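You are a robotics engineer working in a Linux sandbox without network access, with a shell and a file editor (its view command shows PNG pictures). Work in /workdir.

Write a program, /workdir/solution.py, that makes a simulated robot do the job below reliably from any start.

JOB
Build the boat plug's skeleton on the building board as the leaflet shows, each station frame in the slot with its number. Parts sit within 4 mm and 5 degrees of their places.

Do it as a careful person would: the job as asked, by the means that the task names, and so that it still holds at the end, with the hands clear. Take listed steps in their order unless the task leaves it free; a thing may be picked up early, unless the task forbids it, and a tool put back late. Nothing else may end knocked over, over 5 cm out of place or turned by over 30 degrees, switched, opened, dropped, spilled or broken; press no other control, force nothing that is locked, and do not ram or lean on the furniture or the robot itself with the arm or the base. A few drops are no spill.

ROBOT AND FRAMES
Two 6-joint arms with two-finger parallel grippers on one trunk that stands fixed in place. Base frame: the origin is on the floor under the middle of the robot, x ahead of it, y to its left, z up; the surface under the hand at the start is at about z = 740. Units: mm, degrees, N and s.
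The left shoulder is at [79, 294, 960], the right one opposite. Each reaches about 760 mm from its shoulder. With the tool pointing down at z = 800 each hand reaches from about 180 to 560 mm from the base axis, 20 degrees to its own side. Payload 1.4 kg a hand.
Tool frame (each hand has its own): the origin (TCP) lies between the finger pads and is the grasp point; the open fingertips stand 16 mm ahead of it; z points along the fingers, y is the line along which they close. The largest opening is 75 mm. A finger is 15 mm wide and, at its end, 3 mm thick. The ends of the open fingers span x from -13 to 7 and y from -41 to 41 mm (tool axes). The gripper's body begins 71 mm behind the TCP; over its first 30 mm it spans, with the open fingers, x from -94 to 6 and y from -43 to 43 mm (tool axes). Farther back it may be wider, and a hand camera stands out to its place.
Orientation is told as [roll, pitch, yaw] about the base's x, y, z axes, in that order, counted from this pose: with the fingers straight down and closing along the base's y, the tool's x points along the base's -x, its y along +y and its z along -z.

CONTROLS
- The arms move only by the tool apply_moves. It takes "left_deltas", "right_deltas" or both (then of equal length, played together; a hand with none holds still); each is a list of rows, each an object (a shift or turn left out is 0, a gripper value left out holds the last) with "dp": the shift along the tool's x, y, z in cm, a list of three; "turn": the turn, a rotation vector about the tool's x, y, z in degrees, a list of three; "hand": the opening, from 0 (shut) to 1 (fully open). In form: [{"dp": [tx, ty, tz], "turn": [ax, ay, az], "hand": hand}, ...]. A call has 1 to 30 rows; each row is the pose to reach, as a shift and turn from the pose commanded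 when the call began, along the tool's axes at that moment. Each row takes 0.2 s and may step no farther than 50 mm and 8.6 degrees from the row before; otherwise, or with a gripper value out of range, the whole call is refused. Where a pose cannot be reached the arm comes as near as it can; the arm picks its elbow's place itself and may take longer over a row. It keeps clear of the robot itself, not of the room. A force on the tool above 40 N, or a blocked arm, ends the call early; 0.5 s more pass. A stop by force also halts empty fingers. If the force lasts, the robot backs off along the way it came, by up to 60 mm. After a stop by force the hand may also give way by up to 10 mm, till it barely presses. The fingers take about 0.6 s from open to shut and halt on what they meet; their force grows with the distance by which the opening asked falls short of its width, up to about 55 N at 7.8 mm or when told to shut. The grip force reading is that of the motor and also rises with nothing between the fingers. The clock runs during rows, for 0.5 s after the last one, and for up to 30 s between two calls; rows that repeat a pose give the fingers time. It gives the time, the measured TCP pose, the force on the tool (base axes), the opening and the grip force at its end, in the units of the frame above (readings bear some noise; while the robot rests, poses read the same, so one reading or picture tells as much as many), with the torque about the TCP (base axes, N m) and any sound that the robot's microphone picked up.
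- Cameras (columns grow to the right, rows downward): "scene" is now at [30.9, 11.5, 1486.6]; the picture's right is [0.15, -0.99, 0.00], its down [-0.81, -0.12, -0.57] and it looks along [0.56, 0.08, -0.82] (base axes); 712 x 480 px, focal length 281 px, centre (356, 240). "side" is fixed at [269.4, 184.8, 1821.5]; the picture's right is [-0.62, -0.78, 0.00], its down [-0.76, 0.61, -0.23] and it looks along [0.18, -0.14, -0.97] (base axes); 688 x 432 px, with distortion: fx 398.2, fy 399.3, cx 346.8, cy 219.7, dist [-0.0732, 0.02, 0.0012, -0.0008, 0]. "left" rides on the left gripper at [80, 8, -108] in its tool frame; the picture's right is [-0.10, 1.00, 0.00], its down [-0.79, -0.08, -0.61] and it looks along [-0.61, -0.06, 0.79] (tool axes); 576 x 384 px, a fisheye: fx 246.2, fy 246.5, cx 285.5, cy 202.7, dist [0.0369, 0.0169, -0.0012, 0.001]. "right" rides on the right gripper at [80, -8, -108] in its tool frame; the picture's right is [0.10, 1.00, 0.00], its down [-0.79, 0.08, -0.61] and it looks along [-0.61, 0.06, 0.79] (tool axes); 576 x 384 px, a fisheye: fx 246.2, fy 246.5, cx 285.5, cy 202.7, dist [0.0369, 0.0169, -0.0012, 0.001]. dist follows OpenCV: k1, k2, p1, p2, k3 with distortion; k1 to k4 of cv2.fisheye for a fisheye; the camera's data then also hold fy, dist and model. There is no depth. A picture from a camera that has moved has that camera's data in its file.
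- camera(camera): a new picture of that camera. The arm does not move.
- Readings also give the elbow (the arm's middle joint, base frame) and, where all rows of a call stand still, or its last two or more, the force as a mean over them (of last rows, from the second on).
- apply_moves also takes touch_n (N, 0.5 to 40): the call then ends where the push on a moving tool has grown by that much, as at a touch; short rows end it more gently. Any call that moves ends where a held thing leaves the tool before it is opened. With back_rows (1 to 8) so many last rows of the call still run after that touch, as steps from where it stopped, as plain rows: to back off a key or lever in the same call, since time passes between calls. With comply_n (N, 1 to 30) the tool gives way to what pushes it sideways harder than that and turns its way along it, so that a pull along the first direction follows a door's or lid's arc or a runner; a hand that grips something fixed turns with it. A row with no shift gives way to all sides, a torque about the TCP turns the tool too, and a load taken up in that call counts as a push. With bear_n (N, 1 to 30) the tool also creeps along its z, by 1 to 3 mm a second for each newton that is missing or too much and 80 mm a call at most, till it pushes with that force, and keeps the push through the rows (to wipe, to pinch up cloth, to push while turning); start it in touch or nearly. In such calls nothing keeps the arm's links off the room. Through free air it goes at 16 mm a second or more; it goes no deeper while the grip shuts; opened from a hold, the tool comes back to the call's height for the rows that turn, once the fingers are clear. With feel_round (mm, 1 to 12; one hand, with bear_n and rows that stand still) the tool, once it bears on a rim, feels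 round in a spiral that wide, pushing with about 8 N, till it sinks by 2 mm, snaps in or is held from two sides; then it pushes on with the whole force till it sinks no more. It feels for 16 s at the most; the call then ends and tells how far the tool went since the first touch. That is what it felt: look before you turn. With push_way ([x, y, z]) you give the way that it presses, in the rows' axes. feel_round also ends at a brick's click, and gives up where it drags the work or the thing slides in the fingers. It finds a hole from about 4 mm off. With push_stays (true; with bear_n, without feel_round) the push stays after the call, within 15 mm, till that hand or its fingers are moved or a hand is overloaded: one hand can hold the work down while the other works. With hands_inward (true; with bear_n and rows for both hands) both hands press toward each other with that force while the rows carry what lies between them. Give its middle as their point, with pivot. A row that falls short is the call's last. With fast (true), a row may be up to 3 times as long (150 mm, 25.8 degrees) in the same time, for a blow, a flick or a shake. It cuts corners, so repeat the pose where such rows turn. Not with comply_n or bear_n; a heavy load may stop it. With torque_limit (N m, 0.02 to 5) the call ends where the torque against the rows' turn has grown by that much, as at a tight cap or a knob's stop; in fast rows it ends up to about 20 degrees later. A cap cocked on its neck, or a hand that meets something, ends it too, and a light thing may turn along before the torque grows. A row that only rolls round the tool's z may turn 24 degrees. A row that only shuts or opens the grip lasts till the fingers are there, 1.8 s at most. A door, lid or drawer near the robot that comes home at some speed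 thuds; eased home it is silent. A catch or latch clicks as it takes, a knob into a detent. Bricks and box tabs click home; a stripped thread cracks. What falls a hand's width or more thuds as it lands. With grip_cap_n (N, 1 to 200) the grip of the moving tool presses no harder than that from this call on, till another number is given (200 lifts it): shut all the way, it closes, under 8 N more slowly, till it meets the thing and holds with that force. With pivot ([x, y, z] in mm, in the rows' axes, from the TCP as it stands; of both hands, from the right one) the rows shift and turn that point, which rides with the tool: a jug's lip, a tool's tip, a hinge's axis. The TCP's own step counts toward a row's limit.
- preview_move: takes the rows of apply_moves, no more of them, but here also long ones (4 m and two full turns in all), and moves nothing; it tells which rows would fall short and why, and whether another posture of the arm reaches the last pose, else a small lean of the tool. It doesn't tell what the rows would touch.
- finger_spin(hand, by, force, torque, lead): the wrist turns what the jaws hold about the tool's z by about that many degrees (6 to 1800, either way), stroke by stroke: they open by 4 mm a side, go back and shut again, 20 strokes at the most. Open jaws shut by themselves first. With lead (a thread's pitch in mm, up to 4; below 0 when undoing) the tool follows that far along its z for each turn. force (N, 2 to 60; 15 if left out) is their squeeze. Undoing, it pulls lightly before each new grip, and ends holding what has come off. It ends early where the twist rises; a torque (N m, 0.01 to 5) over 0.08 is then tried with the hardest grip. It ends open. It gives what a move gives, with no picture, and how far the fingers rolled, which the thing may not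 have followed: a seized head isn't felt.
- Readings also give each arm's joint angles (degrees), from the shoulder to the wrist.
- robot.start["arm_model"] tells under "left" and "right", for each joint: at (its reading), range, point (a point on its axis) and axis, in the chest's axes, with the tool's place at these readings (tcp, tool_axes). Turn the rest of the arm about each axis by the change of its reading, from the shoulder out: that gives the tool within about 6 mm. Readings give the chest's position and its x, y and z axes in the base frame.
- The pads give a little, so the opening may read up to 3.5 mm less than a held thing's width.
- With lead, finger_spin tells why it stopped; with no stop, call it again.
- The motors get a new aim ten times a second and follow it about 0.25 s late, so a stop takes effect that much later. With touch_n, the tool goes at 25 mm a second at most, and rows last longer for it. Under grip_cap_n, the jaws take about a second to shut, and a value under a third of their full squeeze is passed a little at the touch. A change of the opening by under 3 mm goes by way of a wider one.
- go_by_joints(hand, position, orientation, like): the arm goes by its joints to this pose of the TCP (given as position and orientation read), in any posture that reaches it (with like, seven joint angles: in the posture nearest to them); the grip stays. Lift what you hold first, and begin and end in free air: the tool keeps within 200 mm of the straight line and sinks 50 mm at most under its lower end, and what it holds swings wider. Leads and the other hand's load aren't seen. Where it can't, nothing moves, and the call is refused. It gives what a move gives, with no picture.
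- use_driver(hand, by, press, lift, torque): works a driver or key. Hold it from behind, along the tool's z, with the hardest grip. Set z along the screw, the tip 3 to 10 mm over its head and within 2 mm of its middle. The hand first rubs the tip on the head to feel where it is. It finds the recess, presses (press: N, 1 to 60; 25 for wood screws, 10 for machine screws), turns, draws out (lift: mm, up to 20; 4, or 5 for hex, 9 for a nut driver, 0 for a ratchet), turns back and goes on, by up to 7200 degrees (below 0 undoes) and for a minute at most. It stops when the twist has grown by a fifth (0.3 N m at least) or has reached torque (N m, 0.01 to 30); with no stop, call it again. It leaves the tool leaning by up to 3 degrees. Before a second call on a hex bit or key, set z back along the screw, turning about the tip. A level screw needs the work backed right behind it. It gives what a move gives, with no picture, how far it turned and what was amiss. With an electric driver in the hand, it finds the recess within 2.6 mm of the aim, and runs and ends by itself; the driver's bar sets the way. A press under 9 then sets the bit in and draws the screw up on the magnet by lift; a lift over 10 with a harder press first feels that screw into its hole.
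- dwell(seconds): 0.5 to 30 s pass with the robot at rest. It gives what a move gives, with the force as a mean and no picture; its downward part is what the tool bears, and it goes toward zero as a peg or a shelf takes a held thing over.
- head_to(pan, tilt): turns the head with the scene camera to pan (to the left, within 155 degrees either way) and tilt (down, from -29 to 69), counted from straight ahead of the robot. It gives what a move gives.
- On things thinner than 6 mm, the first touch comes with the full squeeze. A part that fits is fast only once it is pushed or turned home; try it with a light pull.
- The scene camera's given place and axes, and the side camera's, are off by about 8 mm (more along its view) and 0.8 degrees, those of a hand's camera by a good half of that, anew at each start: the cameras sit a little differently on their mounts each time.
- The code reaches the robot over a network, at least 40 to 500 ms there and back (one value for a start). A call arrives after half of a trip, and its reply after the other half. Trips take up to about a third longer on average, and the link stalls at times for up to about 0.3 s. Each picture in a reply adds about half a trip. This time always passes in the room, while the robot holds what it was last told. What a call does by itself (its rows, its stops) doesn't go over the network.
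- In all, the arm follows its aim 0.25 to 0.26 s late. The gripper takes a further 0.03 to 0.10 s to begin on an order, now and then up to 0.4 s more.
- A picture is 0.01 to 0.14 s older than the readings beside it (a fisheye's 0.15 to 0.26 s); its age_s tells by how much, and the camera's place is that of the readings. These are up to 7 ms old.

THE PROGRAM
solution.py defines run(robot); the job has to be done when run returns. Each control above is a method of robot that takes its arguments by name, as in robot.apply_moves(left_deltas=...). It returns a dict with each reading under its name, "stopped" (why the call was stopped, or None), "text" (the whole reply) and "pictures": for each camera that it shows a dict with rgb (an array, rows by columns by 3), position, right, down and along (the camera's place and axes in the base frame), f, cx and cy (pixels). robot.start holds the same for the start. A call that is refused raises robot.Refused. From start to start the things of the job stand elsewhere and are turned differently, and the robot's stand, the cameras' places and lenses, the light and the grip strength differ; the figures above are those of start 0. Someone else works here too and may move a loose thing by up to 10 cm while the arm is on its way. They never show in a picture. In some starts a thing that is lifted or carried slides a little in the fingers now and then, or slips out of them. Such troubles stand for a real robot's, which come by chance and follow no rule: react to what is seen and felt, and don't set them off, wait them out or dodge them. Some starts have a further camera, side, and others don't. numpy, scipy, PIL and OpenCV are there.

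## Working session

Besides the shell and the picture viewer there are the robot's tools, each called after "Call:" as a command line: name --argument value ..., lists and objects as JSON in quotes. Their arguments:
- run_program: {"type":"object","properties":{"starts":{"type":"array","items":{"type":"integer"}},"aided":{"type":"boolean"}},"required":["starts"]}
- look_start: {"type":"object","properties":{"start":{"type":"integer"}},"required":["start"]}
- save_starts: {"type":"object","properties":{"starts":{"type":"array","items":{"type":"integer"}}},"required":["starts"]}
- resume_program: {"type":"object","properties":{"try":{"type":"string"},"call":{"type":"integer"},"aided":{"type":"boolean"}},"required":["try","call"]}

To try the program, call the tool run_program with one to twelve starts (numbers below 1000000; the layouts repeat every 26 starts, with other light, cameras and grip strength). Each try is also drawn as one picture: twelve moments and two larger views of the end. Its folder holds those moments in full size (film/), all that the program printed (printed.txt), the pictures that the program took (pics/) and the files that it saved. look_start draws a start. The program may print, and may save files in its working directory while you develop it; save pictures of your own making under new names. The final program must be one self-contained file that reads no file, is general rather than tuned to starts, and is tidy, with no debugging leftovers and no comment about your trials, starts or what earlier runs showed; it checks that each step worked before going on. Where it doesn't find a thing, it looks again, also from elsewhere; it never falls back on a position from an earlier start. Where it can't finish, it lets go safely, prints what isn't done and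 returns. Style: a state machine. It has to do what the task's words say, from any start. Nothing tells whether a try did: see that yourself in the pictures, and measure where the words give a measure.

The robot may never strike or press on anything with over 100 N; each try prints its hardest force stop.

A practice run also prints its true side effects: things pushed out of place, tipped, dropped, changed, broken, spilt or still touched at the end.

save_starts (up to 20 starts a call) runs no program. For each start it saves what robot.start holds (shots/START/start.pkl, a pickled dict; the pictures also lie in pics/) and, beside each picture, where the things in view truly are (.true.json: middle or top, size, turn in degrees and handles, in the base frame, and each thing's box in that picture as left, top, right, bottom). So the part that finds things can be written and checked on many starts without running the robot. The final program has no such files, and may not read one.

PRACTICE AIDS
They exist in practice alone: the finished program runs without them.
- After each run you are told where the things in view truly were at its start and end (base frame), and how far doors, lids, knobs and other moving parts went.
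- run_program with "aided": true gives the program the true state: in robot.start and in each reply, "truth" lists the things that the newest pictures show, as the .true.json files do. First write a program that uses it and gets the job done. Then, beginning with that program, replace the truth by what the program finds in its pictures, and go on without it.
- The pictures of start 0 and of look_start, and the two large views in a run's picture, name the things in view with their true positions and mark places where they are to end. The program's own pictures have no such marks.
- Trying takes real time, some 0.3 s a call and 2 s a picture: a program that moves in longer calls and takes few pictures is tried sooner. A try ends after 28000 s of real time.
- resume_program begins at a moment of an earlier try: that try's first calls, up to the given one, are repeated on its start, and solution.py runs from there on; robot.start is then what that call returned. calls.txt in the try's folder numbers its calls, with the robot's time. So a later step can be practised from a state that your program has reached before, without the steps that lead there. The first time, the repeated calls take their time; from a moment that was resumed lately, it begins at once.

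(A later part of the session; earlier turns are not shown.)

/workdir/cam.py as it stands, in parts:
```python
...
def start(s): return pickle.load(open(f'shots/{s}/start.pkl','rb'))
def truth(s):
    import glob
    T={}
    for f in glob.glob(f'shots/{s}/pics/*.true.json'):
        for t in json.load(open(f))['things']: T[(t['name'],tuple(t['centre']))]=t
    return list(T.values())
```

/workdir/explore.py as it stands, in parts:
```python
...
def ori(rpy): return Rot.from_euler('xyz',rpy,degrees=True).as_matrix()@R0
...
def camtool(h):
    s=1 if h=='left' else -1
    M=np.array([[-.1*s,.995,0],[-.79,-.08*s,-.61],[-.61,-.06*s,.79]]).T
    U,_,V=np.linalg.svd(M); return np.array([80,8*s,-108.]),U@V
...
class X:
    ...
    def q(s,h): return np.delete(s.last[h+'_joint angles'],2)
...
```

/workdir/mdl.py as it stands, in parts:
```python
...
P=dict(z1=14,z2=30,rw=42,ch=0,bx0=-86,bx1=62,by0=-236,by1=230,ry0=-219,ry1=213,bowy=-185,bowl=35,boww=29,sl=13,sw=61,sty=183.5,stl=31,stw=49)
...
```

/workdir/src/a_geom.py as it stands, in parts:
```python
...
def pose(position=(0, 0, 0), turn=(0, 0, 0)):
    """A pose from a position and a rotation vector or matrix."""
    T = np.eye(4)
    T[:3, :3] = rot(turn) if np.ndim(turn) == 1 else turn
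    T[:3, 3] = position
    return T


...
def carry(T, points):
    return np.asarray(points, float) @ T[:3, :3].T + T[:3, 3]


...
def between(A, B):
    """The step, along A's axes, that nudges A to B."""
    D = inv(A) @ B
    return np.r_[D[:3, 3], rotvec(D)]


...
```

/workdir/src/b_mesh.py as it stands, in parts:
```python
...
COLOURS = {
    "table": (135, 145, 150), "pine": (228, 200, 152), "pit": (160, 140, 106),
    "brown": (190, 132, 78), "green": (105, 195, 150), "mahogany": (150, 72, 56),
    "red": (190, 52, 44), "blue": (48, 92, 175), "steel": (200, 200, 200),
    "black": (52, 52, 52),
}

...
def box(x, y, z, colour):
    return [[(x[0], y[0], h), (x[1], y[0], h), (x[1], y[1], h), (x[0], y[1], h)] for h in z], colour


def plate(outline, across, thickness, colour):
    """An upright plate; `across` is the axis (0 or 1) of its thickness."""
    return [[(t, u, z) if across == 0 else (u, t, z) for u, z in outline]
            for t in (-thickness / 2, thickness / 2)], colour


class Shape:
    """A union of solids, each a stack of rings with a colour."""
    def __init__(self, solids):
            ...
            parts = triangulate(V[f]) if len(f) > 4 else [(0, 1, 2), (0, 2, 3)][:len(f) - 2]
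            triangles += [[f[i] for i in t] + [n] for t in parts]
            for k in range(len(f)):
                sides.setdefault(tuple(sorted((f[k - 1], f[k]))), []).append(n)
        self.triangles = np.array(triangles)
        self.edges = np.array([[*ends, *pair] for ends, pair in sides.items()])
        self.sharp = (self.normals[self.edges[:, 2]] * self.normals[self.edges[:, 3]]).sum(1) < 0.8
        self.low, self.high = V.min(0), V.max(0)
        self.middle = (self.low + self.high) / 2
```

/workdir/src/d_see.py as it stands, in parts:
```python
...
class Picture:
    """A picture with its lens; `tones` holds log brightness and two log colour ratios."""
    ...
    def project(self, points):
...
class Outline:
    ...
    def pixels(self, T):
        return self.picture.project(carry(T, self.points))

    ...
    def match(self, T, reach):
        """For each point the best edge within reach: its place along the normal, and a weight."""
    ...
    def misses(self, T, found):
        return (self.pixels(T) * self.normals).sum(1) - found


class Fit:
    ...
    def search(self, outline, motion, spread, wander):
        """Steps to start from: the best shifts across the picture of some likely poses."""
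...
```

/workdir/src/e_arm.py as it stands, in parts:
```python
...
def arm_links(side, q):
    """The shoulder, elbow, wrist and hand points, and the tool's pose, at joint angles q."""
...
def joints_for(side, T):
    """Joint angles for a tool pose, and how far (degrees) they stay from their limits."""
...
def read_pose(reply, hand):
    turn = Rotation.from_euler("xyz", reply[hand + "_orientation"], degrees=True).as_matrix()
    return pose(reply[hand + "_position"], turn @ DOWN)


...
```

```bash
cd /workdir && cat > t6.py <<'EOF'
from lib import *
import re
D=pickle.load(open('runs/009_start3/probe.pkl','rb')); xs=np.linspace(330,127,30)
for y,z,rpy,t in D:
    m=re.search(r'\(row (\d+): ([^;]*)',t)
    if not m: print(y,z,rpy,'ok'); continue
    k=int(m[1])-1; T=pose((xs[k],y,z),ex.ori(rpy)); q,mg=joints_for(1,T); P,_=arm_links(1,q)
    print(y,z,rpy,round(xs[k]),m[2][:32],'mg',round(mg),'cam',carry(T,(80,8,-108)).round(),'hand',P[3].round(),'wr',P[2].round(),q.round())
EOF
python t6.py | grep -v ok$ | cut -c1-190
```

```text
0 752 [0, 0, 0] 246 the arm would meet the robot's b mg 54 cam [166.   8. 860.] hand [290.   0. 918.] wr [290.   0. 992.] [ 53.  40. 106.  34.  90.  53.]
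0 752 [0, 0, -90] 218 the arm would meet the robot's b mg 54 cam [226.  80. 860.] hand [218. -44. 918.] wr [218. -44. 992.] [ 65.  40. 105.  34.  90. -25.]
0 752 [0, -20, 0] 295 the arm would meet the robot's b mg 53 cam [183.   8. 826.] hand [279.  -0. 923.] wr [270.  13. 996.] [ 54.  36. 112.  20. 106.  52.]
0 752 [0, 20, 0] 148 the arm would meet the robot's b mg 49 cam [110.   8. 881.] hand [246.  -0. 893.] wr [254. -12. 966.] [ 58.  43. 109.  39.  73.  57.]
0 752 [0, 0, -45] 218 the arm would meet the robot's b mg 53 cam [167.  62. 860.] hand [249. -31. 918.] wr [249. -31. 992.] [ 60.  41. 105.  35.  90.  15.]
0 752 [20, 0, -90] 239 the arm would meet the robot's b mg 53 cam [210.  80. 856.] hand [182. -44. 908.] wr [179. -36. 982.] [ 70.  39. 112.  22. 109. -21.]
0 752 [0, -25, -90] 218 the arm would meet the robot's b mg 33 cam [226. 118. 816.] hand [218.  30. 921.] wr [204.  54. 990.] [ 60.  27. 132.  -0.  78. -28.]
0 790 [0, 0, 0] 162 the arm would meet the robot's b mg 48 cam [ 82.   8. 898.] hand [206.  -0. 956.] wr [ 206.   -0. 1030.] [ 64.  27. 117.  36.  90.  64.]
0 790 [0, 0, -90] 218 the arm would meet the robot's b mg 47 cam [226.  80. 898.] hand [218. -44. 956.] wr [ 218.  -44. 1030.] [ 65.  35. 104.  41.  90. -25.]
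0 790 [0, -20, 0] 274 the arm would meet the robot's b mg 52 cam [162.   8. 864.] hand [258.   0. 961.] wr [ 250.   12. 1034.] [ 57.  29. 113.  26. 107.  55.]
0 790 [0, 20, 0] 162 the arm would meet the robot's b mg 41 cam [124.   8. 919.] hand [260.  -0. 931.] wr [ 268.  -12. 1004.] [ 56.  38. 106.  47.  73.  55.]
0 790 [0, 0, -45] 204 the arm would meet the robot's b mg 47 cam [153.  62. 898.] hand [235. -31. 956.] wr [ 235.  -31. 1030.] [ 62.  35. 105.  41.  90.  17.]
0 790 [20, 0, -90] 239 the arm would meet the robot's b mg 54 cam [210.  80. 894.] hand [182. -44. 946.] wr [ 179.  -36. 1020.] [ 70.  33. 111.  29. 109. -21.]
0 790 [0, -25, -90] 218 the arm would meet the robot's b mg 35 cam [226. 118. 854.] hand [218.  30. 959.] wr [ 204.   54. 1028.] [ 60.  20. 130.   9.  78. -28.]
0 860 [0, 0, 0] 162 the arm would meet the robot's b mg 37 cam [ 82.   8. 968.] hand [ 206.    0. 1026.] wr [ 206.    0. 1100.] [ 64.  19. 110.  51.  90.  64.]
0 860 [0, 0, -90] 204 the arm would meet the robot's b mg 34 cam [212.  80. 968.] hand [ 204.  -44. 1026.] wr [ 204.  -44. 1100.] [ 67.  27.  99.  54.  90. -23.]
0 860 [0, -20, 0] 162 the arm would meet the robot's b mg 44 cam [ 50.   8. 934.] hand [ 146.   -0. 1031.] wr [ 144.    7. 1105.] [ 74.  13. 117.  44. 109.  73.]
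0 860 [0, 20, 0] 169 the arm would meet the robot's b mg 27 cam [131.   8. 989.] hand [ 267.    0. 1001.] wr [ 276.  -12. 1074.] [ 55.  31. 100.  61.  74.  54.]
0 860 [0, 0, -45] 190 the arm would meet the robot's b mg 34 cam [139.  62. 968.] hand [ 221.  -31. 1026.] wr [ 221.  -31. 1100.] [ 64.  26. 100.  54.  90.  19.]
0 860 [20, 0, -90] 204 the arm would meet the robot's b mg 44 cam [175.  80. 964.] hand [ 147.  -44. 1016.] wr [ 146.  -38. 1090.] [ 76.  23. 107.  44. 109. -15.]
0 860 [0, -25, -90] 204 the arm would meet the robot's b mg 40 cam [212. 118. 924.] hand [ 204.   30. 1029.] wr [ 191.   55. 1098.] [ 62.   8. 125.  25.  79. -26.]
0 930 [0, 20, 0] 330 joint 4 at its end (1 is at the  mg -15 cam [ 292.    8. 1059.] hand [ 428.    0. 1071.] wr [ 444.  -13. 1142.] [ 39.  60.  33. 103.  78.  37.]
170 752 [0, 0, 0] 246 the arm would meet the robot's b mg 28 cam [166. 178. 860.] hand [290. 170. 918.] wr [290. 170. 992.] [ 29.  23. 137.  20.  90.  29.]
170 752 [0, 0, -90] 218 the arm would meet the robot's b mg 21 cam [226. 250. 860.] hand [218. 126. 918.] wr [218. 126. 992.] [ 48.  19. 144.  17.  90. -42.]
170 752 [0, -20, 0] 295 the arm would meet the robot's b mg 21 cam [183. 178. 826.] hand [279. 170. 923.] wr [260. 181. 994.] [ 31.  18. 144.  -0. 100.  29.]
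170 752 [0, 20, 0] 148 the arm would meet the robot's b mg 24 cam [110. 178. 881.] hand [246. 170. 893.] wr [264. 158. 964.] [ 35.  28. 141.  27.  79.  33.]
170 752 [0, 0, -45] 218 the arm would meet the robot's b mg 24 cam [167. 232. 860.] hand [249. 139. 918.] wr [249. 139. 992.] [ 40.  21. 141.  18.  90.  -5.]
170 752 [20, 0, -90] 239 the arm would meet the robot's b mg 12 cam [210. 250. 856.] hand [182. 126. 908.] wr [173. 138. 981.] [ 55.  17. 153.  -2. 106. -37.]
170 752 [0, -25, -90] 218 the arm would meet the robot's b mg 6 cam [226. 288. 816.] hand [218. 200. 921.] wr [203. 210. 993.] [ 32.   9. 159.  -2.  69. -55.]
170 790 [0, 0, 0] 169 the arm would meet the robot's b mg 15 cam [ 89. 178. 898.] hand [213. 170. 956.] wr [ 213.  170. 1030.] [ 40.   4. 150.  26.  90.  40.]
170 790 [0, 0, -90] 218 the arm would meet the robot's b mg 23 cam [226. 250. 898.] hand [218. 126. 956.] wr [ 218.  126. 1030.] [ 48.  11. 142.  28.  90. -42.]
170 790 [0, -20, 0] 274 the arm would meet the robot's b mg 19 cam [162. 178. 864.] hand [258. 170. 961.] wr [ 240.  182. 1032.] [ 33.   7. 146.  10. 101.  32.]
170 790 [0, 20, 0] 162 the arm would meet the robot's b mg 28 cam [124. 178. 919.] hand [260. 170. 931.] wr [ 278.  158. 1002.] [ 33.  21. 137.  39.  79.  31.]
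170 790 [0, 0, -45] 204 the arm would meet the robot's b mg 24 cam [153. 232. 898.] hand [235. 139. 956.] wr [ 235.  139. 1030.] [ 43.  11. 141.  28.  90.  -2.]
170 790 [20, 0, -90] 239 the arm would meet the robot's b mg 14 cam [210. 250. 894.] hand [182. 126. 946.] wr [ 173.  138. 1019.] [ 55.   6. 151.  11. 106. -37.]
170 790 [0, -25, -90] 218 the arm would meet the robot's b mg 8 cam [226. 288. 854.] hand [218. 200. 959.] wr [ 203.  210. 1031.] [ 32.  -3. 157.  13.  69. -55.]
170 860 [0, 0, 0] 162 the arm would meet the robot's b mg 23 cam [ 82. 178. 968.] hand [ 206.  170. 1026.] wr [ 206.  170. 1100.] [ 42. -10. 142.  48.  90.  42.]
170 860 [0, 0, -90] 204 the arm would meet the robot's b mg 29 cam [212. 250. 968.] hand [ 204.  126. 1026.] wr [ 204.  126. 1100.] [ 50.  -3. 136.  47.  90. -40.]
170 860 [0, -20, 0] 162 the arm would meet the robot's b mg 14 cam [ 50. 178. 934.] hand [ 146.  170. 1031.] wr [ 138.  182. 1104.] [ 56. -25. 151.  43. 107.  55.]
170 860 [0, 20, 0] 169 the arm would meet the robot's b mg 31 cam [131. 178. 989.] hand [ 267.  170. 1001.] wr [ 286.  158. 1072.] [ 32.   9. 131.  57.  80.  31.]
170 860 [0, 0, -45] 190 the arm would meet the robot's b mg 29 cam [139. 232. 968.] hand [ 221.  139. 1026.] wr [ 221.  139. 1100.] [ 45.  -3. 136.  47.  90.  -0.]
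170 860 [20, 0, -90] 204 the arm would meet the robot's b mg 19 cam [175. 250. 964.] hand [ 147.  126. 1016.] wr [ 142.  137. 1089.] [ 63. -12. 146.  36. 108. -28.]
170 860 [0, -25, -90] 204 the arm would meet the robot's b mg 16 cam [212. 288. 924.] hand [ 204.  200. 1029.] wr [ 188.  211. 1101.] [ 35. -21. 149.  36.  70. -53.]
330 752 [0, 0, 0] 246 the arm would meet the robot's b mg 20 cam [166. 338. 860.] hand [290. 330. 918.] wr [290. 330. 992.] [ -7.  19. 145.  17.  90.  -7.]
330 752 [0, 0, -90] 218 the arm would meet the robot's b mg 3 cam [226. 410. 860.] hand [218. 286. 918.] wr [218. 286. 992.] [  5.   7. 162.  11.  90. -85.]
330 752 [0, -20, 0] 295 the arm would meet the robot's b mg 12 cam [183. 338. 826.] hand [279. 330. 923.] wr [255. 327. 993.] [ -8.  13. 153.  -6.  87.  -7.]
330 752 [0, 20, 0] 148 the arm would meet the robot's b mg 15 cam [110. 338. 881.] hand [246. 330. 893.] wr [271. 334. 963.] [ -9.  24. 150.  26.  93.  -9.]
330 752 [0, 0, -45] 218 the arm would meet the robot's b mg 10 cam [167. 392. 860.] hand [249. 299. 918.] wr [249. 299. 992.] [  0.  12. 155.  13.  90. -45.]
330 752 [20, 0, -90] 239 the arm would meet the robot's b mg -11 cam [210. 410. 856.] hand [182. 286. 908.] wr [157. 289. 978.] [  7.   4. 176. -20.  92. -84.]
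330 752 [0, -25, -90] 218 the arm would meet the robot's b mg 5 cam [226. 448. 816.] hand [218. 360. 921.] wr [229. 365. 994.] [ -21.   10.  157.   22.   67. -113.]
330 790 [0, 0, 0] 190 the arm would meet the robot's b mg 10 cam [110. 338. 898.] hand [234. 330. 956.] wr [ 234.  330. 1030.] [-10.  -1. 155.  26.  90. -10.]
330 790 [0, 0, -90] 218 the arm would meet the robot's b mg 6 cam [226. 410. 898.] hand [218. 286. 956.] wr [ 218.  286. 1030.] [  5.  -5. 159.  26.  90. -85.]
330 790 [0, -20, 0] 274 the arm would meet the robot's b mg 10 cam [162. 338. 864.] hand [258. 330. 961.] wr [ 234.  326. 1031.] [ -9.  -1. 155.   7.  87.  -8.]
330 790 [0, 20, 0] 162 the arm would meet the robot's b mg 20 cam [124. 338. 919.] hand [260. 330. 931.] wr [ 285.  334. 1001.] [ -9.  16. 145.  38.  93.  -8.]
330 790 [0, 0, -45] 204 the arm would meet the robot's b mg 10 cam [153. 392. 898.] hand [235. 299. 956.] wr [ 235.  299. 1030.] [  0.  -1. 155.  26.  90. -45.]
330 790 [20, 0, -90] 239 the arm would meet the robot's b mg -8 cam [210. 410. 894.] hand [182. 286. 946.] wr [ 157.  289. 1016.] [  7. -18. 173.   6.  92. -84.]
330 790 [0, -25, -90] 218 the arm would meet the robot's b mg 5 cam [226. 448. 854.] hand [218. 360. 959.] wr [ 229.  365. 1032.] [ -21.   -1.  154.   36.   67. -113.]
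330 860 [0, 0, 0] 211 the arm would meet the robot's b mg 23 cam [131. 338. 968.] hand [ 255.  330. 1026.] wr [ 255.  330. 1100.] [ -9. -10. 142.  48.  90.  -9.]
330 860 [0, 0, -90] 204 the arm would meet the robot's b mg 14 cam [212. 410. 968.] hand [ 204.  286. 1026.] wr [ 204.  286. 1100.] [  6. -24. 151.  53.  90. -84.]
330 860 [0, -20, 0] 246 the arm would meet the robot's b mg 14 cam [134. 338. 934.] hand [ 230.  330. 1031.] wr [ 206.  326. 1101.] [-10. -23. 151.  33.  87.  -9.]
330 860 [0, 20, 0] 169 the arm would meet the robot's b mg 27 cam [131. 338. 989.] hand [ 267.  330. 1001.] wr [ 292.  334. 1071.] [ -8.   3. 138.  59.  93.  -8.]
330 860 [0, 0, -45] 190 the arm would meet the robot's b mg 17 cam [139. 392. 968.] hand [ 221.  299. 1026.] wr [ 221.  299. 1100.] [  0. -19. 148.  51.  90. -45.]
330 860 [20, 0, -90] 204 the arm would meet the robot's b mg 1 cam [175. 410. 964.] hand [ 147.  286. 1016.] wr [ 122.  290. 1086.] [  9. -51. 164.  48.  93. -81.]
330 860 [0, -25, -90] 204 the arm would meet the robot's b mg 3 cam [212. 448. 924.] hand [ 204.  360. 1029.] wr [ 216.  365. 1102.] [ -23.  -17.  147.   61.   67. -115.]
330 930 [0, 0, 0] 155 the arm would meet the robot's b mg 16 cam [  75.  338. 1038.] hand [ 199.  330. 1096.] wr [ 199.  330. 1170.] [-12. -29. 138.  72.  90. -12.]
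330 930 [0, 0, -90] 176 the arm would meet the robot's b mg 12 cam [ 184.  410. 1038.] hand [ 176.  286. 1096.] wr [ 176.  286. 1170.] [  7. -36. 141.  76.  90. -83.]
330 930 [0, -20, 0] 225 the arm would meet the robot's b mg 26 cam [ 113.  338. 1004.] hand [ 209.  330. 1101.] wr [ 185.  325. 1171.] [-11. -33. 139.  54.  86. -11.]
330 930 [0, 0, -45] 162 the arm would meet the robot's b mg 15 cam [ 111.  392. 1038.] hand [ 193.  299. 1096.] wr [ 193.  299. 1170.] [  0. -32. 139.  73.  90. -45.]
330 930 [20, 0, -90] 204 the arm would meet the robot's b mg 17 cam [ 175.  410. 1034.] hand [ 147.  286. 1086.] wr [ 122.  290. 1156.] [  9. -52. 148.  64.  93. -81.]
330 930 [0, -25, -90] 176 joint 6 at its end (1 is at the  mg -2 cam [184. 448. 994.] hand [ 176.  360. 1099.] wr [ 190.  368. 1172.] [ -28.  -28.  137.   84.   68. -120.]
480 752 [0, 0, 0] 162 the arm would meet the robot's b mg 20 cam [ 82. 488. 860.] hand [206. 480. 918.] wr [206. 480. 992.] [-51.  19. 145.  17.  90. -51.]
480 752 [0, 0, -90] 302 joint 6 at its end (1 is at the  mg -1 cam [310. 560. 860.] hand [302. 436. 918.] wr [302. 436. 992.] [ -29.   25.  133.   21.   90. -119.]
480 752 [0, -20, 0] 183 the arm would meet the robot's b mg 12 cam [ 71. 488. 826.] hand [167. 480. 923.] wr [161. 468. 996.] [-59.  12. 153.   4.  73. -58.]
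480 752 [0, 20, 0] 148 the arm would meet the robot's b mg 31 cam [110. 488. 881.] hand [246. 480. 893.] wr [260. 493. 965.] [-44.  31. 134.  30. 104. -42.]
480 752 [0, 0, -45] 197 the arm would meet the robot's b mg 18 cam [146. 542. 860.] hand [228. 449. 918.] wr [228. 449. 992.] [-42.  18. 147.  16.  90. -87.]
480 752 [20, 0, -90] 330 joint 6 at its end (1 is at the  mg -3 cam [301. 560. 856.] hand [273. 436. 908.] wr [255. 424. 979.] [ -33.   22.  145.   -4.   79. -121.]
480 752 [0, -25, -90] 330 joint 6 at its end (1 is at the  mg -13 cam [338. 598. 816.] hand [330. 510. 921.] wr [346. 523. 992.] [ -38.   38.  110.   48.   71. -131.]
480 790 [0, 0, 0] 162 the arm would meet the robot's b mg 22 cam [ 82. 488. 898.] hand [206. 480. 956.] wr [ 206.  480. 1030.] [-51.  10. 143.  27.  90. -51.]
480 790 [0, 0, -90] 302 joint 6 at its end (1 is at the  mg -1 cam [310. 560. 898.] hand [302. 436. 956.] wr [ 302.  436. 1030.] [ -29.   18.  132.   30.   90. -119.]
480 790 [0, -20, 0] 183 the arm would meet the robot's b mg 15 cam [ 71. 488. 864.] hand [167. 480. 961.] wr [ 161.  468. 1034.] [-59.   2. 150.  17.  73. -58.]
480 790 [0, 20, 0] 155 the arm would meet the robot's b mg 33 cam [117. 488. 919.] hand [253. 480. 931.] wr [ 267.  493. 1003.] [-43.  24. 132.  39. 103. -41.]
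480 790 [0, 0, -45] 197 the arm would meet the robot's b mg 21 cam [146. 542. 898.] hand [228. 449. 956.] wr [ 228.  449. 1030.] [-42.   9. 144.  27.  90. -87.]
480 790 [20, 0, -90] 330 joint 6 at its end (1 is at the  mg -3 cam [301. 560. 894.] hand [273. 436. 946.] wr [ 255.  424. 1017.] [ -33.   13.  144.    7.   79. -121.]
480 790 [0, -25, -90] 330 joint 6 at its end (1 is at the  mg -13 cam [338. 598. 854.] hand [330. 510. 959.] wr [ 346.  523. 1030.] [ -38.   32.  108.   55.   71. -131.]
480 860 [0, 0, -90] 302 joint 6 at its end (1 is at the  mg -1 cam [310. 560. 968.] hand [ 302.  436. 1026.] wr [ 302.  436. 1100.] [ -29.    8.  125.   48.   90. -119.]
480 860 [20, 0, -90] 330 joint 6 at its end (1 is at the  mg -3 cam [301. 560. 964.] hand [ 273.  436. 1016.] wr [ 255.  424. 1087.] [ -33.   -0.  137.   26.   79. -121.]
480 860 [0, -25, -90] 330 joint 6 at its end (1 is at the  mg -13 cam [338. 598. 924.] hand [ 330.  510. 1029.] wr [ 346.  523. 1100.] [ -38.   25.  102.   69.   71. -131.]
480 930 [0, 0, -90] 302 joint 6 at its end (1 is at the  mg -1 cam [ 310.  560. 1038.] hand [ 302.  436. 1096.] wr [ 302.  436. 1170.] [ -29.    2.  114.   64.   90. -119.]
480 930 [20, 0, -90] 330 joint 6 at its end (1 is at the  mg -3 cam [ 301.  560. 1034.] hand [ 273.  436. 1086.] wr [ 255.  424. 1157.] [ -33.   -7.  126.   44.   79. -121.]
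480 930 [0, -25, -90] 330 joint 6 at its end (1 is at the  mg -13 cam [338. 598. 994.] hand [ 330.  510. 1099.] wr [ 346.  523. 1170.] [ -38.   21.   91.   84.   71. -131.]
```

```bash
cd /workdir
python - <<'EOF'
import re
s=open('src/b_mesh.py').read()
s=s.replace('''    "black": (52, 52, 52),
''','''    "black": (52, 52, 52), "paper": (235, 238, 235),
''')
s=s.replace('''        self.middle = (self.low + self.high) / 2
''','''        self.middle = (self.low + self.high) / 2

    @functools.lru_cache(None)
    def cloud(self, spacing):
        """Points on the surface, about so far apart."""
        points = [self.vertices]
        for a, b, c in self.vertices[self.triangles[:, :3]]:
            n = 1 + int(max(np.linalg.norm([b - a, c - b, a - c], axis=1)) / spacing)
            i, j = np.triu_indices(n + 1)
            points.append(a + np.outer(i, b - a) / n + np.outer(j - i, c - a) / n)
        points = np.concatenate(points)
        first = np.unique(np.round(points / spacing) @ (1e8, 1e4, 1), return_index=True)[1]
        return points[np.union1d(first, np.arange(len(self.vertices)))]
''')
open('src/b_mesh.py','w').write(s)
EOF
cat > src/c_parts.py <<'EOF'
# ---------------------------------------------------------------------------
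# The kit. Each part's own axes are those of the board when it is in its place: y runs from
# the bow to the stern, z is up, and the origin lies in the middle of the part's foot.
# ---------------------------------------------------------------------------

TABLE = 740.0
SLOT_FLOOR, BOARD_TOP = 17.6, 34.3
RACK_FLOOR, RACK_TOP, RACK_PITCH = 9.0, 23.3, 50.0
SHOULDER, SIDE_NOTCH, KEEL_NOTCH = 19.0, 40.9, 52.9
STATIONS = 135.0 - 54.0 * np.arange(6)
FRAME_SIZES = ((66.7, 66.7), (74.8, 73.4), (77.4, 80.7), (74.7, 80.7), (66.2, 76.7), (52.4, 70.4))
BOW_POCKET, STERN_POCKET = -185.0, 183.0
FIN_PINS, RUDDER_PINS, PIN_HEIGHT = (-25.0, 15.0), (134.6, 152.5), 12.0
STRINGER_BEND = 9.55e-4


def hull_section(half_width, height, angles):
    """Points (x, z) of the superellipse that all sections of the hull follow."""
    power = 2 / 2.54
    return np.c_[half_width * np.sign(np.cos(angles)) * np.abs(np.cos(angles)) ** power,
                 SHOULDER + (height - SHOULDER) * np.abs(np.sin(angles)) ** power]


def frame_shape(k):
    half_width, height = FRAME_SIZES[k]
    from_widest = abs(STATIONS[k] - 27)
    notch, gap = 56.65 - 9.6e-4 * from_widest ** 2, 13.8 + 0.026 * from_widest
    outer, inner, keel = (math.acos((x / half_width) ** 1.27) for x in (notch + gap / 2, notch - gap / 2, 6.75))
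    half = [(30, 0), (30, SHOULDER), *hull_section(half_width, height, np.linspace(0, outer, 5)),
            (notch + gap / 2, SIDE_NOTCH), (notch - gap / 2, SIDE_NOTCH),
            *hull_section(half_width, height, np.linspace(inner, keel, 5)), (6.75, KEEL_NOTCH)]
    return Shape([plate(half + [(-x, z) for x, z in half[::-1]], 1, 12, "brown")])


def block_shape(sections, tenon):
    rings = [[(x, y, z) for x, z in hull_section(half_width, height, np.linspace(0, math.pi, 15))]
             for y, half_width, height in sections]
    return Shape([(rings, "green"), box((-tenon[0], tenon[0]), (-tenon[1], tenon[1]), (0, SHOULDER), "green")])


def stringer_shape():
    return Shape([([[(x - STRINGER_BEND * y * y, y, z) for x, z in ((-6.15, 0), (6.15, 0), (6.15, 14), (-6.15, 14))]
                    for y in np.linspace(-165.4, 165.4, 13)], "pine")])


def batten_shape():
    profile = [(166.5, 0), (-166.5, 0), (-166.5, 14), (-48.5, 28), (41, 28), (121.5, 14), (166.5, 14)]
    corners = np.arange(6) * math.pi / 3
    pins = [([[(2.6 * math.cos(a), y + 2.6 * math.sin(a), z) for a in corners] for z in (foot, foot + PIN_HEIGHT)],
             "steel") for places, foot in ((FIN_PINS, 28), (RUDDER_PINS, 14)) for y in places]
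    return Shape([plate(profile, 0, 12, "mahogany")] + pins)


def blade_shape(half_length, top_front, height, colour):
    outline = [(half_length, 0), (-half_length, 0), (-half_length, 13.7), (top_front, height), (half_length, height)]
    return Shape([plate(outline, 0, 12, colour)])


def board_shape():
    wall, levels = 41.9, (SLOT_FLOOR, BOARD_TOP)
    solids = [box((-74.8, 74.4), (-234.7, 234.7), (0, SLOT_FLOOR), "pine"),
              box((-40, 40), (-217, 213), (1, SLOT_FLOOR + 0.05), "pit")]
    holes = [(BOW_POCKET, 17.4, 14.35), *((y, 6.32, 30.25) for y in STATIONS[::-1]), (STERN_POCKET, 15.45, 25.3)]
    reached = -219
    for y, half_length, half_width in holes:
        along = (y - half_length, y + half_length)
        solids += [box((-wall, wall), (reached, along[0]), levels, "pine"),
                   box((-wall, -half_width), along, levels, "pine"), box((half_width, wall), along, levels, "pine")]
        reached = along[1]
    return Shape(solids + [box((-wall, wall), (reached, 215), levels, "pine")])


BOARD = board_shape()
RACK = Shape([box((-54.9, 54.9), (-74.8, 74.8), (0, 8.4), "pit"), box((-41.7, 41.7), (-70.5, 70.5), (8.4, RACK_TOP), "pit")])
LEAFLET = Shape([plate([(0, 0), (134, 265), (137, 264), (3, 0)], 1, 420, "paper")])
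FRAMES = [frame_shape(k) for k in range(6)]
STERN = block_shape(((-15.1, 57.1, 67), (15.1, 49.9, 62)), (25, 15))
BOW = block_shape(((17, 36.9, 67.2), (0.3, 30.1, 64.4), (-16.5, 21.1, 58.6), (-33.2, 9.9, 49.6)), (13.8, 17))
STRINGER, BATTEN = stringer_shape(), batten_shape()
FIN, RUDDER = blade_shape(35.9, -11.9, 55, "red"), blade_shape(18.9, -2.7, 42, "blue")


EOF
cat > lib2.py <<'EOF'
import pickle,json,glob,time,sys
for f in sorted(glob.glob('/workdir/src/*.py')): exec(compile(open(f).read(),f,'exec'))
from cam import start,truth
np.set_printoptions(precision=2,suppress=True,linewidth=200)
I4=np.eye(4)
def draw(pic,outs,sc=2,rot180=True):
    im=cv2.resize(pic.rgb,None,fx=sc,fy=sc,interpolation=cv2.INTER_CUBIC); im=(255*(im/255.)**.8).astype(np.uint8)
    for o,T in outs:
        if not len(o): continue
        px=o.pixels(T); f,w=o.match(T,2.); m=np.abs(o.misses(T,f))
        for q,a,b in zip(px,w,m):
            c=(255,0,255) if a<.3 or b>1.5 else (0,0,255) if b<.6 else (255,255,0)
            x,y=np.round((q+.5)*sc-.5).astype(int); im[y:y+2,x:x+2]=c
    return im[::-1,::-1].copy() if rot180 and pic.fisheye else im
def tile(ims,cols,f='/workdir/v/a.png'):
    h=max(i.shape[0] for i in ims);w=max(i.shape[1] for i in ims)
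    M=np.zeros((h*((len(ims)+cols-1)//cols),w*cols,3),np.uint8)
    for k,i in enumerate(ims): M[h*(k//cols):h*(k//cols)+i.shape[0],w*(k%cols):w*(k%cols)+i.shape[1]]=i
    cv2.imwrite(f,M[...,::-1])
EOF
cat > t7.py <<'EOF'
from lib2 import *
ims=[];rows=[]
for s in range(26):
    p=Picture(start(s)['pictures']['scene']); ims.append(cv2.resize(p.rgb,None,fx=.5,fy=.5,interpolation=cv2.INTER_AREA))
    f=[t for t in truth(s) if 'fifth' in t['name']][0]; X0,off=f['centre'][0],f['centre'][1]+295
    g=np.stack(np.meshgrid(np.arange(200,700,5),np.arange(-600,600,5),[740]),-1).reshape(-1,3); px=p.project(carry(inv(p.told),g)).astype(int); px=px[(px>0).all(1)&(px<(712,480)).all(1)]
    ref=np.median(p.tones[px[:,1],px[:,0]],0); out=[]
    for t in sorted(truth(s),key=lambda t:t['name']):
        if any(k in t['name'] for k in('stern','fin','rudder','batten','third','string')):
            c=p.project(carry(inv(p.told),t['centre'])).astype(int); w=(p.tones[c[1]-7:c[1]+8,c[0]-7:c[0]+8]-ref).reshape(-1,3)
            if len(w): m=np.linalg.norm(w[:,1:],axis=1); out.append(t['name'][-5:]+str(np.median(w[m>.7*m.max()],0)))
    print(s,ref,*out)
tile(ims,5)
print({k:(np.log(np.array(v)+12)-np.log(np.array(COLOURS['table'])+12))@TONES for k,v in COLOURS.items()})
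EOF
python t7.py
```

```text
0 [4.9  0.03 0.03] inger[-1.67  0.96  0.21] inger[-1.78  0.83  0.13] atten[-1.74  1.05 -0.21] l fin[-0.51  0.92 -0.5 ] udder[-0.55 -0.55 -0.04] block[-1.02 -0.36  0.53] frame[-1.46  0.97  0.15]
1 [ 4.89 -0.04  0.03] inger[-1.65  0.98  0.23] inger[-1.66  1.    0.26] atten[-1.65  0.91 -0.21] l fin[-0.49  0.86 -0.49] udder[-0.64 -0.61 -0.03] block[ 0.2  -0.15  0.26] frame[-1.36  0.73  0.09]
2 [ 5.03 -0.02  0.03] inger[-1.2   0.61  0.25] inger[-1.23  0.56  0.27] atten[-1.39  0.63 -0.15] l fin[-0.54  0.86 -0.48] udder[-0.61 -0.68 -0.01] block[-1.15 -0.4   0.53] frame[-1.55  0.88  0.11]
3 [ 4.82  0.16 -0.01] inger[-0.57  0.45  0.07] inger[-0.68  0.5   0.06] atten[-0.19  0.45 -0.15] l fin[-0.64  0.9  -0.49] udder[-0.76 -0.68 -0.01] block[ 0.07 -0.16  0.28] frame[-0.68  0.64  0.05]
4 [ 4.84 -0.08  0.02] inger[-1.7   0.88  0.24] inger[-1.71  0.86  0.26] atten[-1.56  0.78 -0.25] l fin[-0.33  0.81 -0.46] udder[-1.   -0.55 -0.04] block[-1.31 -0.68  0.74] frame[-0.95  0.8   0.11]
5 [4.91 0.   0.02] inger[-1.94  0.78 -0.11] inger[-1.75  0.81  0.17] atten[-1.96  0.8  -0.3 ] l fin[-0.45  0.74 -0.42] udder[-0.93 -0.73 -0.  ] block[-0.61 -0.2   0.37] frame[-1.54  0.78  0.12]
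6 [ 4.85 -0.01  0.02] inger[-0.66  0.47  0.09] inger[-0.6   0.39  0.06] atten[-1.24  0.59 -0.18] l fin[-0.52  0.7  -0.41] udder[-0.7  -0.53 -0.05] block[ 0.1  -0.16  0.27] frame[-1.09  0.67  0.07]
7 [ 4.73 -0.03  0.01] inger[-1.35  0.67  0.19] inger[-2.01  0.55 -0.36] atten[-1.91  0.77 -0.44] l fin[-0.47  0.87 -0.48] udder[-0.38 -0.59 -0.04] block[-2.17 -0.13 -0.12] frame[-1.49  0.86  0.14]
8 [ 4.9  -0.06  0.01] inger[0.3  0.31 0.04] inger[0.24 0.32 0.04] atten[-0.79  0.44 -0.16] l fin[-0.37  0.76 -0.46] udder[-0.37 -0.59 -0.05] block[ 0.15 -0.19  0.27] frame[-1.    0.54  0.04]
9 [ 4.76 -0.07  0.03] inger[-1.11  0.65  0.17] inger[-1.06  0.63  0.16] atten[-0.73  0.67  0.13] l fin[-0.4   0.88 -0.48] udder[-0.85 -0.27 -0.04] block[-0.23 -0.21  0.3 ] frame[-0.64  0.64  0.06]
10 [ 4.54 -0.    0.03] inger[-1.54  0.75  0.03] inger[0.34 0.34 0.05] atten[-1.68  0.69 -0.37] l fin[-0.41  0.84 -0.49] udder[-0.8  -0.69 -0.01] block[-0.39 -0.26  0.38] frame[-1.04  0.87  0.14]
11 [4.75 0.03 0.02] inger[-1.3   0.91  0.25] inger[-1.33  0.94  0.26] atten[-1.54  0.87 -0.17] l fin[-0.4   0.84 -0.47] udder[-0.45 -0.6  -0.03] block[-0.89 -0.26  0.44] frame[-1.18  0.79  0.09]
12 [ 4.7  -0.06  0.02] inger[-1.46  1.    0.2 ] inger[-1.42  0.85  0.19] atten[-1.53  0.86  0.1 ] l fin[-0.64  0.77 -0.43] udder[-0.24 -0.62 -0.04] block[-0.68 -0.35  0.49] frame[-1.55  0.87  0.03]
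13 [ 4.81 -0.08  0.01] inger[-1.23  0.77  0.14] inger[-1.23  0.73  0.16] atten[-1.45  0.67 -0.23] l fin[-0.58  0.89 -0.5 ] udder[-0.72 -0.54 -0.01] block[-0.77 -0.3   0.45] frame[-1.66  0.78  0.06]
14 [ 5.11 -0.02  0.01] inger[-1.39  0.7   0.2 ] inger[-0.03 -0.05 -0.  ] atten[-1.81  1.1  -0.23] l fin[-1.56  1.19 -0.69] udder[-1.6  -0.01 -0.08] block[ 0.43  0.01 -0.02] frame[-1.85  0.85  0.11]
15 [ 4.72 -0.02  0.01] inger[-0.95  0.29  0.04] inger[-0.24  0.08  0.01] atten[-0.9   0.47 -0.16] l fin[-0.59  0.63 -0.41] udder[-0.94 -0.57 -0.03] block[-0.67 -0.19  0.3 ] frame[-1.04  0.62  0.05]
16 [ 4.71 -0.05  0.  ] inger[-0.41  0.35  0.03] inger[0.48 0.32 0.03] atten[-1.11  0.47 -0.17] l fin[-1.02  0.78 -0.46] udder[-0.78 -0.6  -0.01] block[ 0.24 -0.16  0.28] frame[-0.7   0.6   0.05]
17 [ 4.77 -0.07  0.01] inger[-0.98  0.44  0.07] inger[-0.85  0.43  0.07] atten[-0.43  0.43 -0.15] l fin[-0.41  0.75 -0.45] udder[-0.43 -0.57 -0.04] block[-0.7  -0.34  0.43] frame[-0.73  0.55  0.04]
18 [ 4.9  -0.1   0.02] inger[-0.43  0.37  0.05] inger[-0.11  0.32  0.03] atten[-0.53  0.46 -0.16] l fin[-0.94  0.8  -0.5 ] udder[-0.27 -0.6  -0.04] block[-0.78 -0.15  0.28] frame[-0.79  0.55  0.03]
19 [ 4.68 -0.06  0.04] inger[0.5  0.34 0.03] inger[0.49 0.32 0.03] atten[-1.11  0.53 -0.16] l fin[-1.03  0.79 -0.47] udder[-1.13 -0.57 -0.05] block[-1.41 -0.41  0.52] frame[-0.55  0.54  0.03]
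20 [ 4.89 -0.1   0.03] inger[-1.79  0.75  0.24] inger[-1.79  0.76  0.27] atten[-1.7   0.71 -0.23] l fin[-1.37  0.89 -0.62] udder[-0.52 -0.66 -0.02] block[-0.72 -0.45  0.5 ] frame[-1.35  0.46  0.09]
21 [ 4.69 -0.01  0.01] inger[-1.65  0.73 -0.  ] inger[-1.94  0.57 -0.32] atten[-1.79  0.84 -0.5 ] l fin[-1.11  1.21 -0.66] udder[-0.81 -0.92  0.04] block[-1.27 -0.68  0.84] frame[-1.23  0.77  0.1 ]
22 [ 4.59 -0.08  0.01] inger[0.52 0.27 0.01] inger[ 0.04 -0.04 -0.01] atten[-1.25  0.58 -0.22] l fin[-0.85  0.56 -0.36] udder[-1.08 -0.61 -0.02] block[-0.43 -0.22  0.35] frame[-0.65  0.58  0.04]
23 [ 4.88 -0.07  0.02] inger[-1.28  0.77  0.23] inger[-1.66  0.91  0.27] atten[-1.65  0.91 -0.25] l fin[-0.4   0.82 -0.46] udder[-0.54 -0.51 -0.06] block[-1.25 -0.43  0.6 ] frame[-1.45  0.85  0.11]
24 [4.74 0.01 0.04] inger[0.17 0.35 0.06] inger[0.24 0.32 0.05] atten[-0.61  0.47 -0.14] l fin[-0.42  0.79 -0.47] udder[-0.99  0.06 -0.01] block[ 0.16 -0.21  0.28] frame[-0.52  0.5   0.04]
25 [ 4.81 -0.13  0.01] inger[-0.22  0.1  -0.01] inger[-0.45  0.11  0.01] atten[-1.05  0.45 -0.17] l fin[-0.88  0.82 -0.46] udder[-0.7  -0.63 -0.01] block[-0.58 -0.21  0.34] frame[-0.66  0.51  0.02]
{'table': array([0., 0., 0.]), 'pine': array([0.27, 0.36, 0.05]), 'pit': array([-0.06,  0.36,  0.05]), 'brown': array([-0.12,  0.68,  0.05]), 'green': array([ 0.02, -0.17,  0.39]), 'mahogany': array([-0.47,  0.72, -0.24]), 'red': array([-0.55,  1.04, -0.53]), 'blue': array([-0.39, -0.78, -0.04]), 'steel': array([ 0.31,  0.07, -0.02]), 'black': array([-0.89,  0.07, -0.02]), 'paper': array([ 0.47,  0.07, -0.01])}
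```

View /workdir/v/a.png

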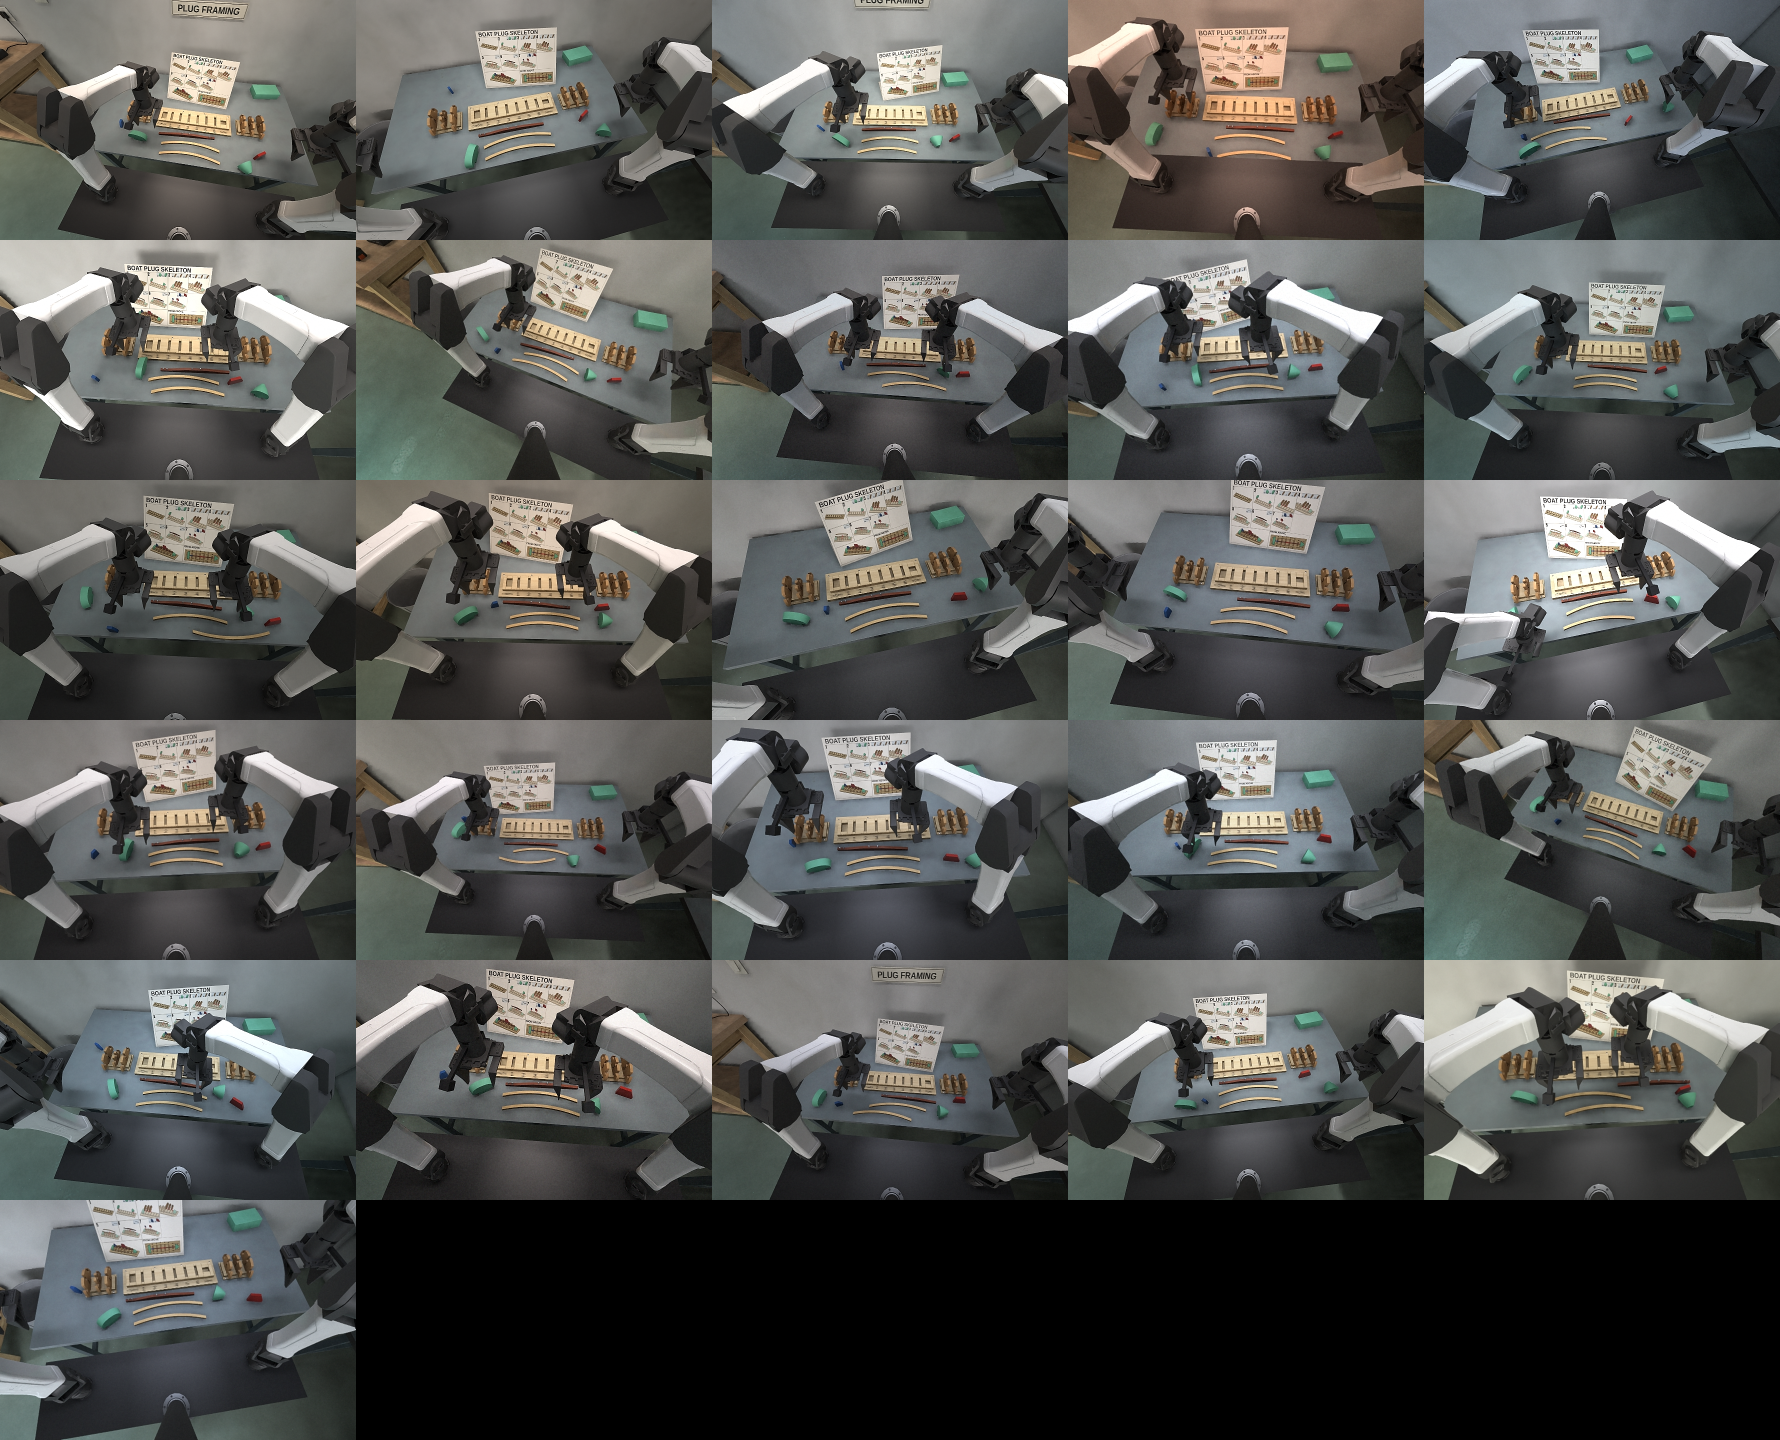

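```bash
cd /workdir && cat > t8.py <<'EOF'
from lib2 import *
import explore as ex
for s in range(0,26,2):
    d=start(s); o=[]
    for h in SIDES:
        p=Picture(d['pictures'][h]); o.append(between(pose(*ex.camtool(h)),inv(read_pose(d,h))@p.told)); 
    print(s,*o,p.focal,d['pictures']['scene']['f'],d['pictures']['scene']['position'],d['pictures']['scene'].get('model'),d['left_position'],d['right_position'])
L=pickle.load(open('runs/007_start13/log.pkl','rb'))
for l in L[::6]:
    h=l['cam']
    if h in SIDES: print(h,between(pose(*ex.camtool(h)),inv(read_pose(l['read'],h))@Picture(l['pic']).told))
print(start(0).keys(), start(0)['pictures']['left'].keys())
EOF
python t8.py
```

```text
0 [ 0.92 -0.66  0.3  -0.12  0.01 -0.02] [-0.1   0.05 -0.04 -0.18 -0.09  0.16] [246.2 246.5] 280.8 [  30.9   11.5 1486.6] None [337.3, 209.5, 968.1] [279.5, -430.6, 966.3]
2 [ 1.15 -0.32  0.31  0.    0.14 -0.18] [-0.3  -0.08 -0.27 -0.02  0.06  0.15] [246.2 246.5] 265.4 [  25.7    1.4 1480.2] None [295.4, 158.4, 1007.0] [280.1, -429.1, 966.9]
4 [ 1.84 -0.75  0.27 -0.08  0.08 -0.11] [ 0.11  0.7  -0.53 -0.16 -0.04  0.06] [246.2 246.5] 274.2 [  19.3  -14.1 1475.9] None [334.3, 210.0, 968.1] [283.2, -422.9, 965.3]
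6 [ 0.12  0.75  1.45 -0.07  0.14 -0.14] [ 0.16 -0.1  -0.16 -0.    0.04  0.13] [246.2 246.5] 268.4 [  12.7   24.7 1473.4] None [313.5, 242.9, 967.9] [304.6, -382.0, 965.9]
8 [-0.68  1.13  2.07 -0.15  0.06 -0.08] [ 0.48  0.6  -0.24 -0.09 -0.03  0.13] [246.2 246.5] 322.0 [  23.3   -3.6 1478.1] None [340.1, 204.8, 968.1] [267.4, -60.1, 1006.5]
10 [ 0.    0.95  1.53 -0.08  0.06 -0.24] [ 0.3   0.21 -0.41 -0.04 -0.03 -0.02] [246.2 246.5] 357.5 [  25.9    3.2 1480.6] None [299.4, 152.3, 968.2] [299.3, -148.4, 968.3]
12 [-0.28 -1.71 -0.46 -0.08 -0.08 -0.18] [-0.15  0.74 -0.26 -0.11 -0.14  0.09] [246.2 246.5] 368.6 [  21.3  -16.5 1478.1] None [255.6, 470.7, 1028.0] [266.1, -453.0, 967.8]
14 [-1.19  0.65  2.17 -0.09  0.09 -0.22] [ 0.49  0.21 -0.36 -0.09 -0.02  0.06] [246.2 246.5] 341.8 [  23.4  -15.6 1479.8] None [221.6, 259.9, 803.9] [288.8, -167.8, 1025.9]
16 [-0.19  1.12  1.67 -0.19  0.06 -0.12] [ 0.42  0.47 -0.67 -0.11 -0.01  0.09] [246.2 246.5] 266.5 [  29.8    2.4 1466.1] None [318.5, 235.7, 967.9] [291.5, -410.2, 999.9]
18 [-0.49  0.99  1.74 -0.03 -0.03 -0.23] [ 0.05  0.34 -0.58 -0.03 -0.11  0.13] [246.2 246.5] 315.4 [  25.7   -1.7 1480.4] None [304.5, 138.9, 968.2] [271.6, -440.3, 966.8]
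20 [-0.27 -1.67 -0.5  -0.01  0.05 -0.2 ] [ 0.23  0.81  0.28  0.01 -0.06  0.1 ] [246.2 246.5] 305.6 [  22.6    5.9 1477.7] None [207.1, 514.8, 967.0] [271.1, -30.1, 968.7]
22 [ 0.96 -0.44  0.18 -0.04  0.11 -0.24] [-0.07  0.4  -0.5  -0.01 -0.07  0.07] [246.2 246.5] 272.0 [  33.6    6.8 1489.2] None [340.1, 204.0, 968.2] [285.6, -419.3, 1000.7]
24 [ 1.17 -0.51  0.49 -0.08  0.05 -0.12] [ 0.11  0.49 -0.06 -0.08 -0.    0.09] [246.2 246.5] 357.2 [  22.6   -3.3 1477.4] None [259.2, 84.2, 1002.5] [310.8, -121.7, 968.9]
left [-0.9  -1.47 -0.63 -0.06  0.02 -0.02]
left [ 1.24  0.17  0.98 -0.07  0.08 -0.12]
left [-1.02 -1.2  -0.13 -0.02  0.04 -0.01]
left [ 1.42 -0.37  1.05 -0.02  0.03 -0.12]
left [ 1.44  0.11  0.85 -0.08 -0.02 -0.17]
right [ 0.1   0.51 -0.09 -0.1  -0.07  0.24]
right [-0.16  0.07 -0.03 -0.15 -0.15  0.12]
right [-0.52  0.2  -0.39 -0.01 -0.06  0.15]
right [-0.31  0.8   0.2   0.02 -0.19  0.13]
right [-0.34  0.66  0.1  -0.12 -0.11  0.14]
dict_keys(['stopped', 'text', 't', 'left_position', 'left_orientation', 'left_ft_force', 'left_moment', 'left_width', 'left_gripper_force', 'left_joint angles', 'left_elbow', 'right_position', 'right_orientation', 'right_ft_force', 'right_moment', 'right_width', 'right_gripper_force', 'right_joint angles', 'right_elbow', 'chest position', 'chest axes', 'head pan, tilt', 'pictures', 'arm_model']) dict_keys(['position', 'right', 'down', 'along', 'f', 'cx', 'cy', 'fy', 'dist', 'model', 'age_s', 'rgb'])
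```

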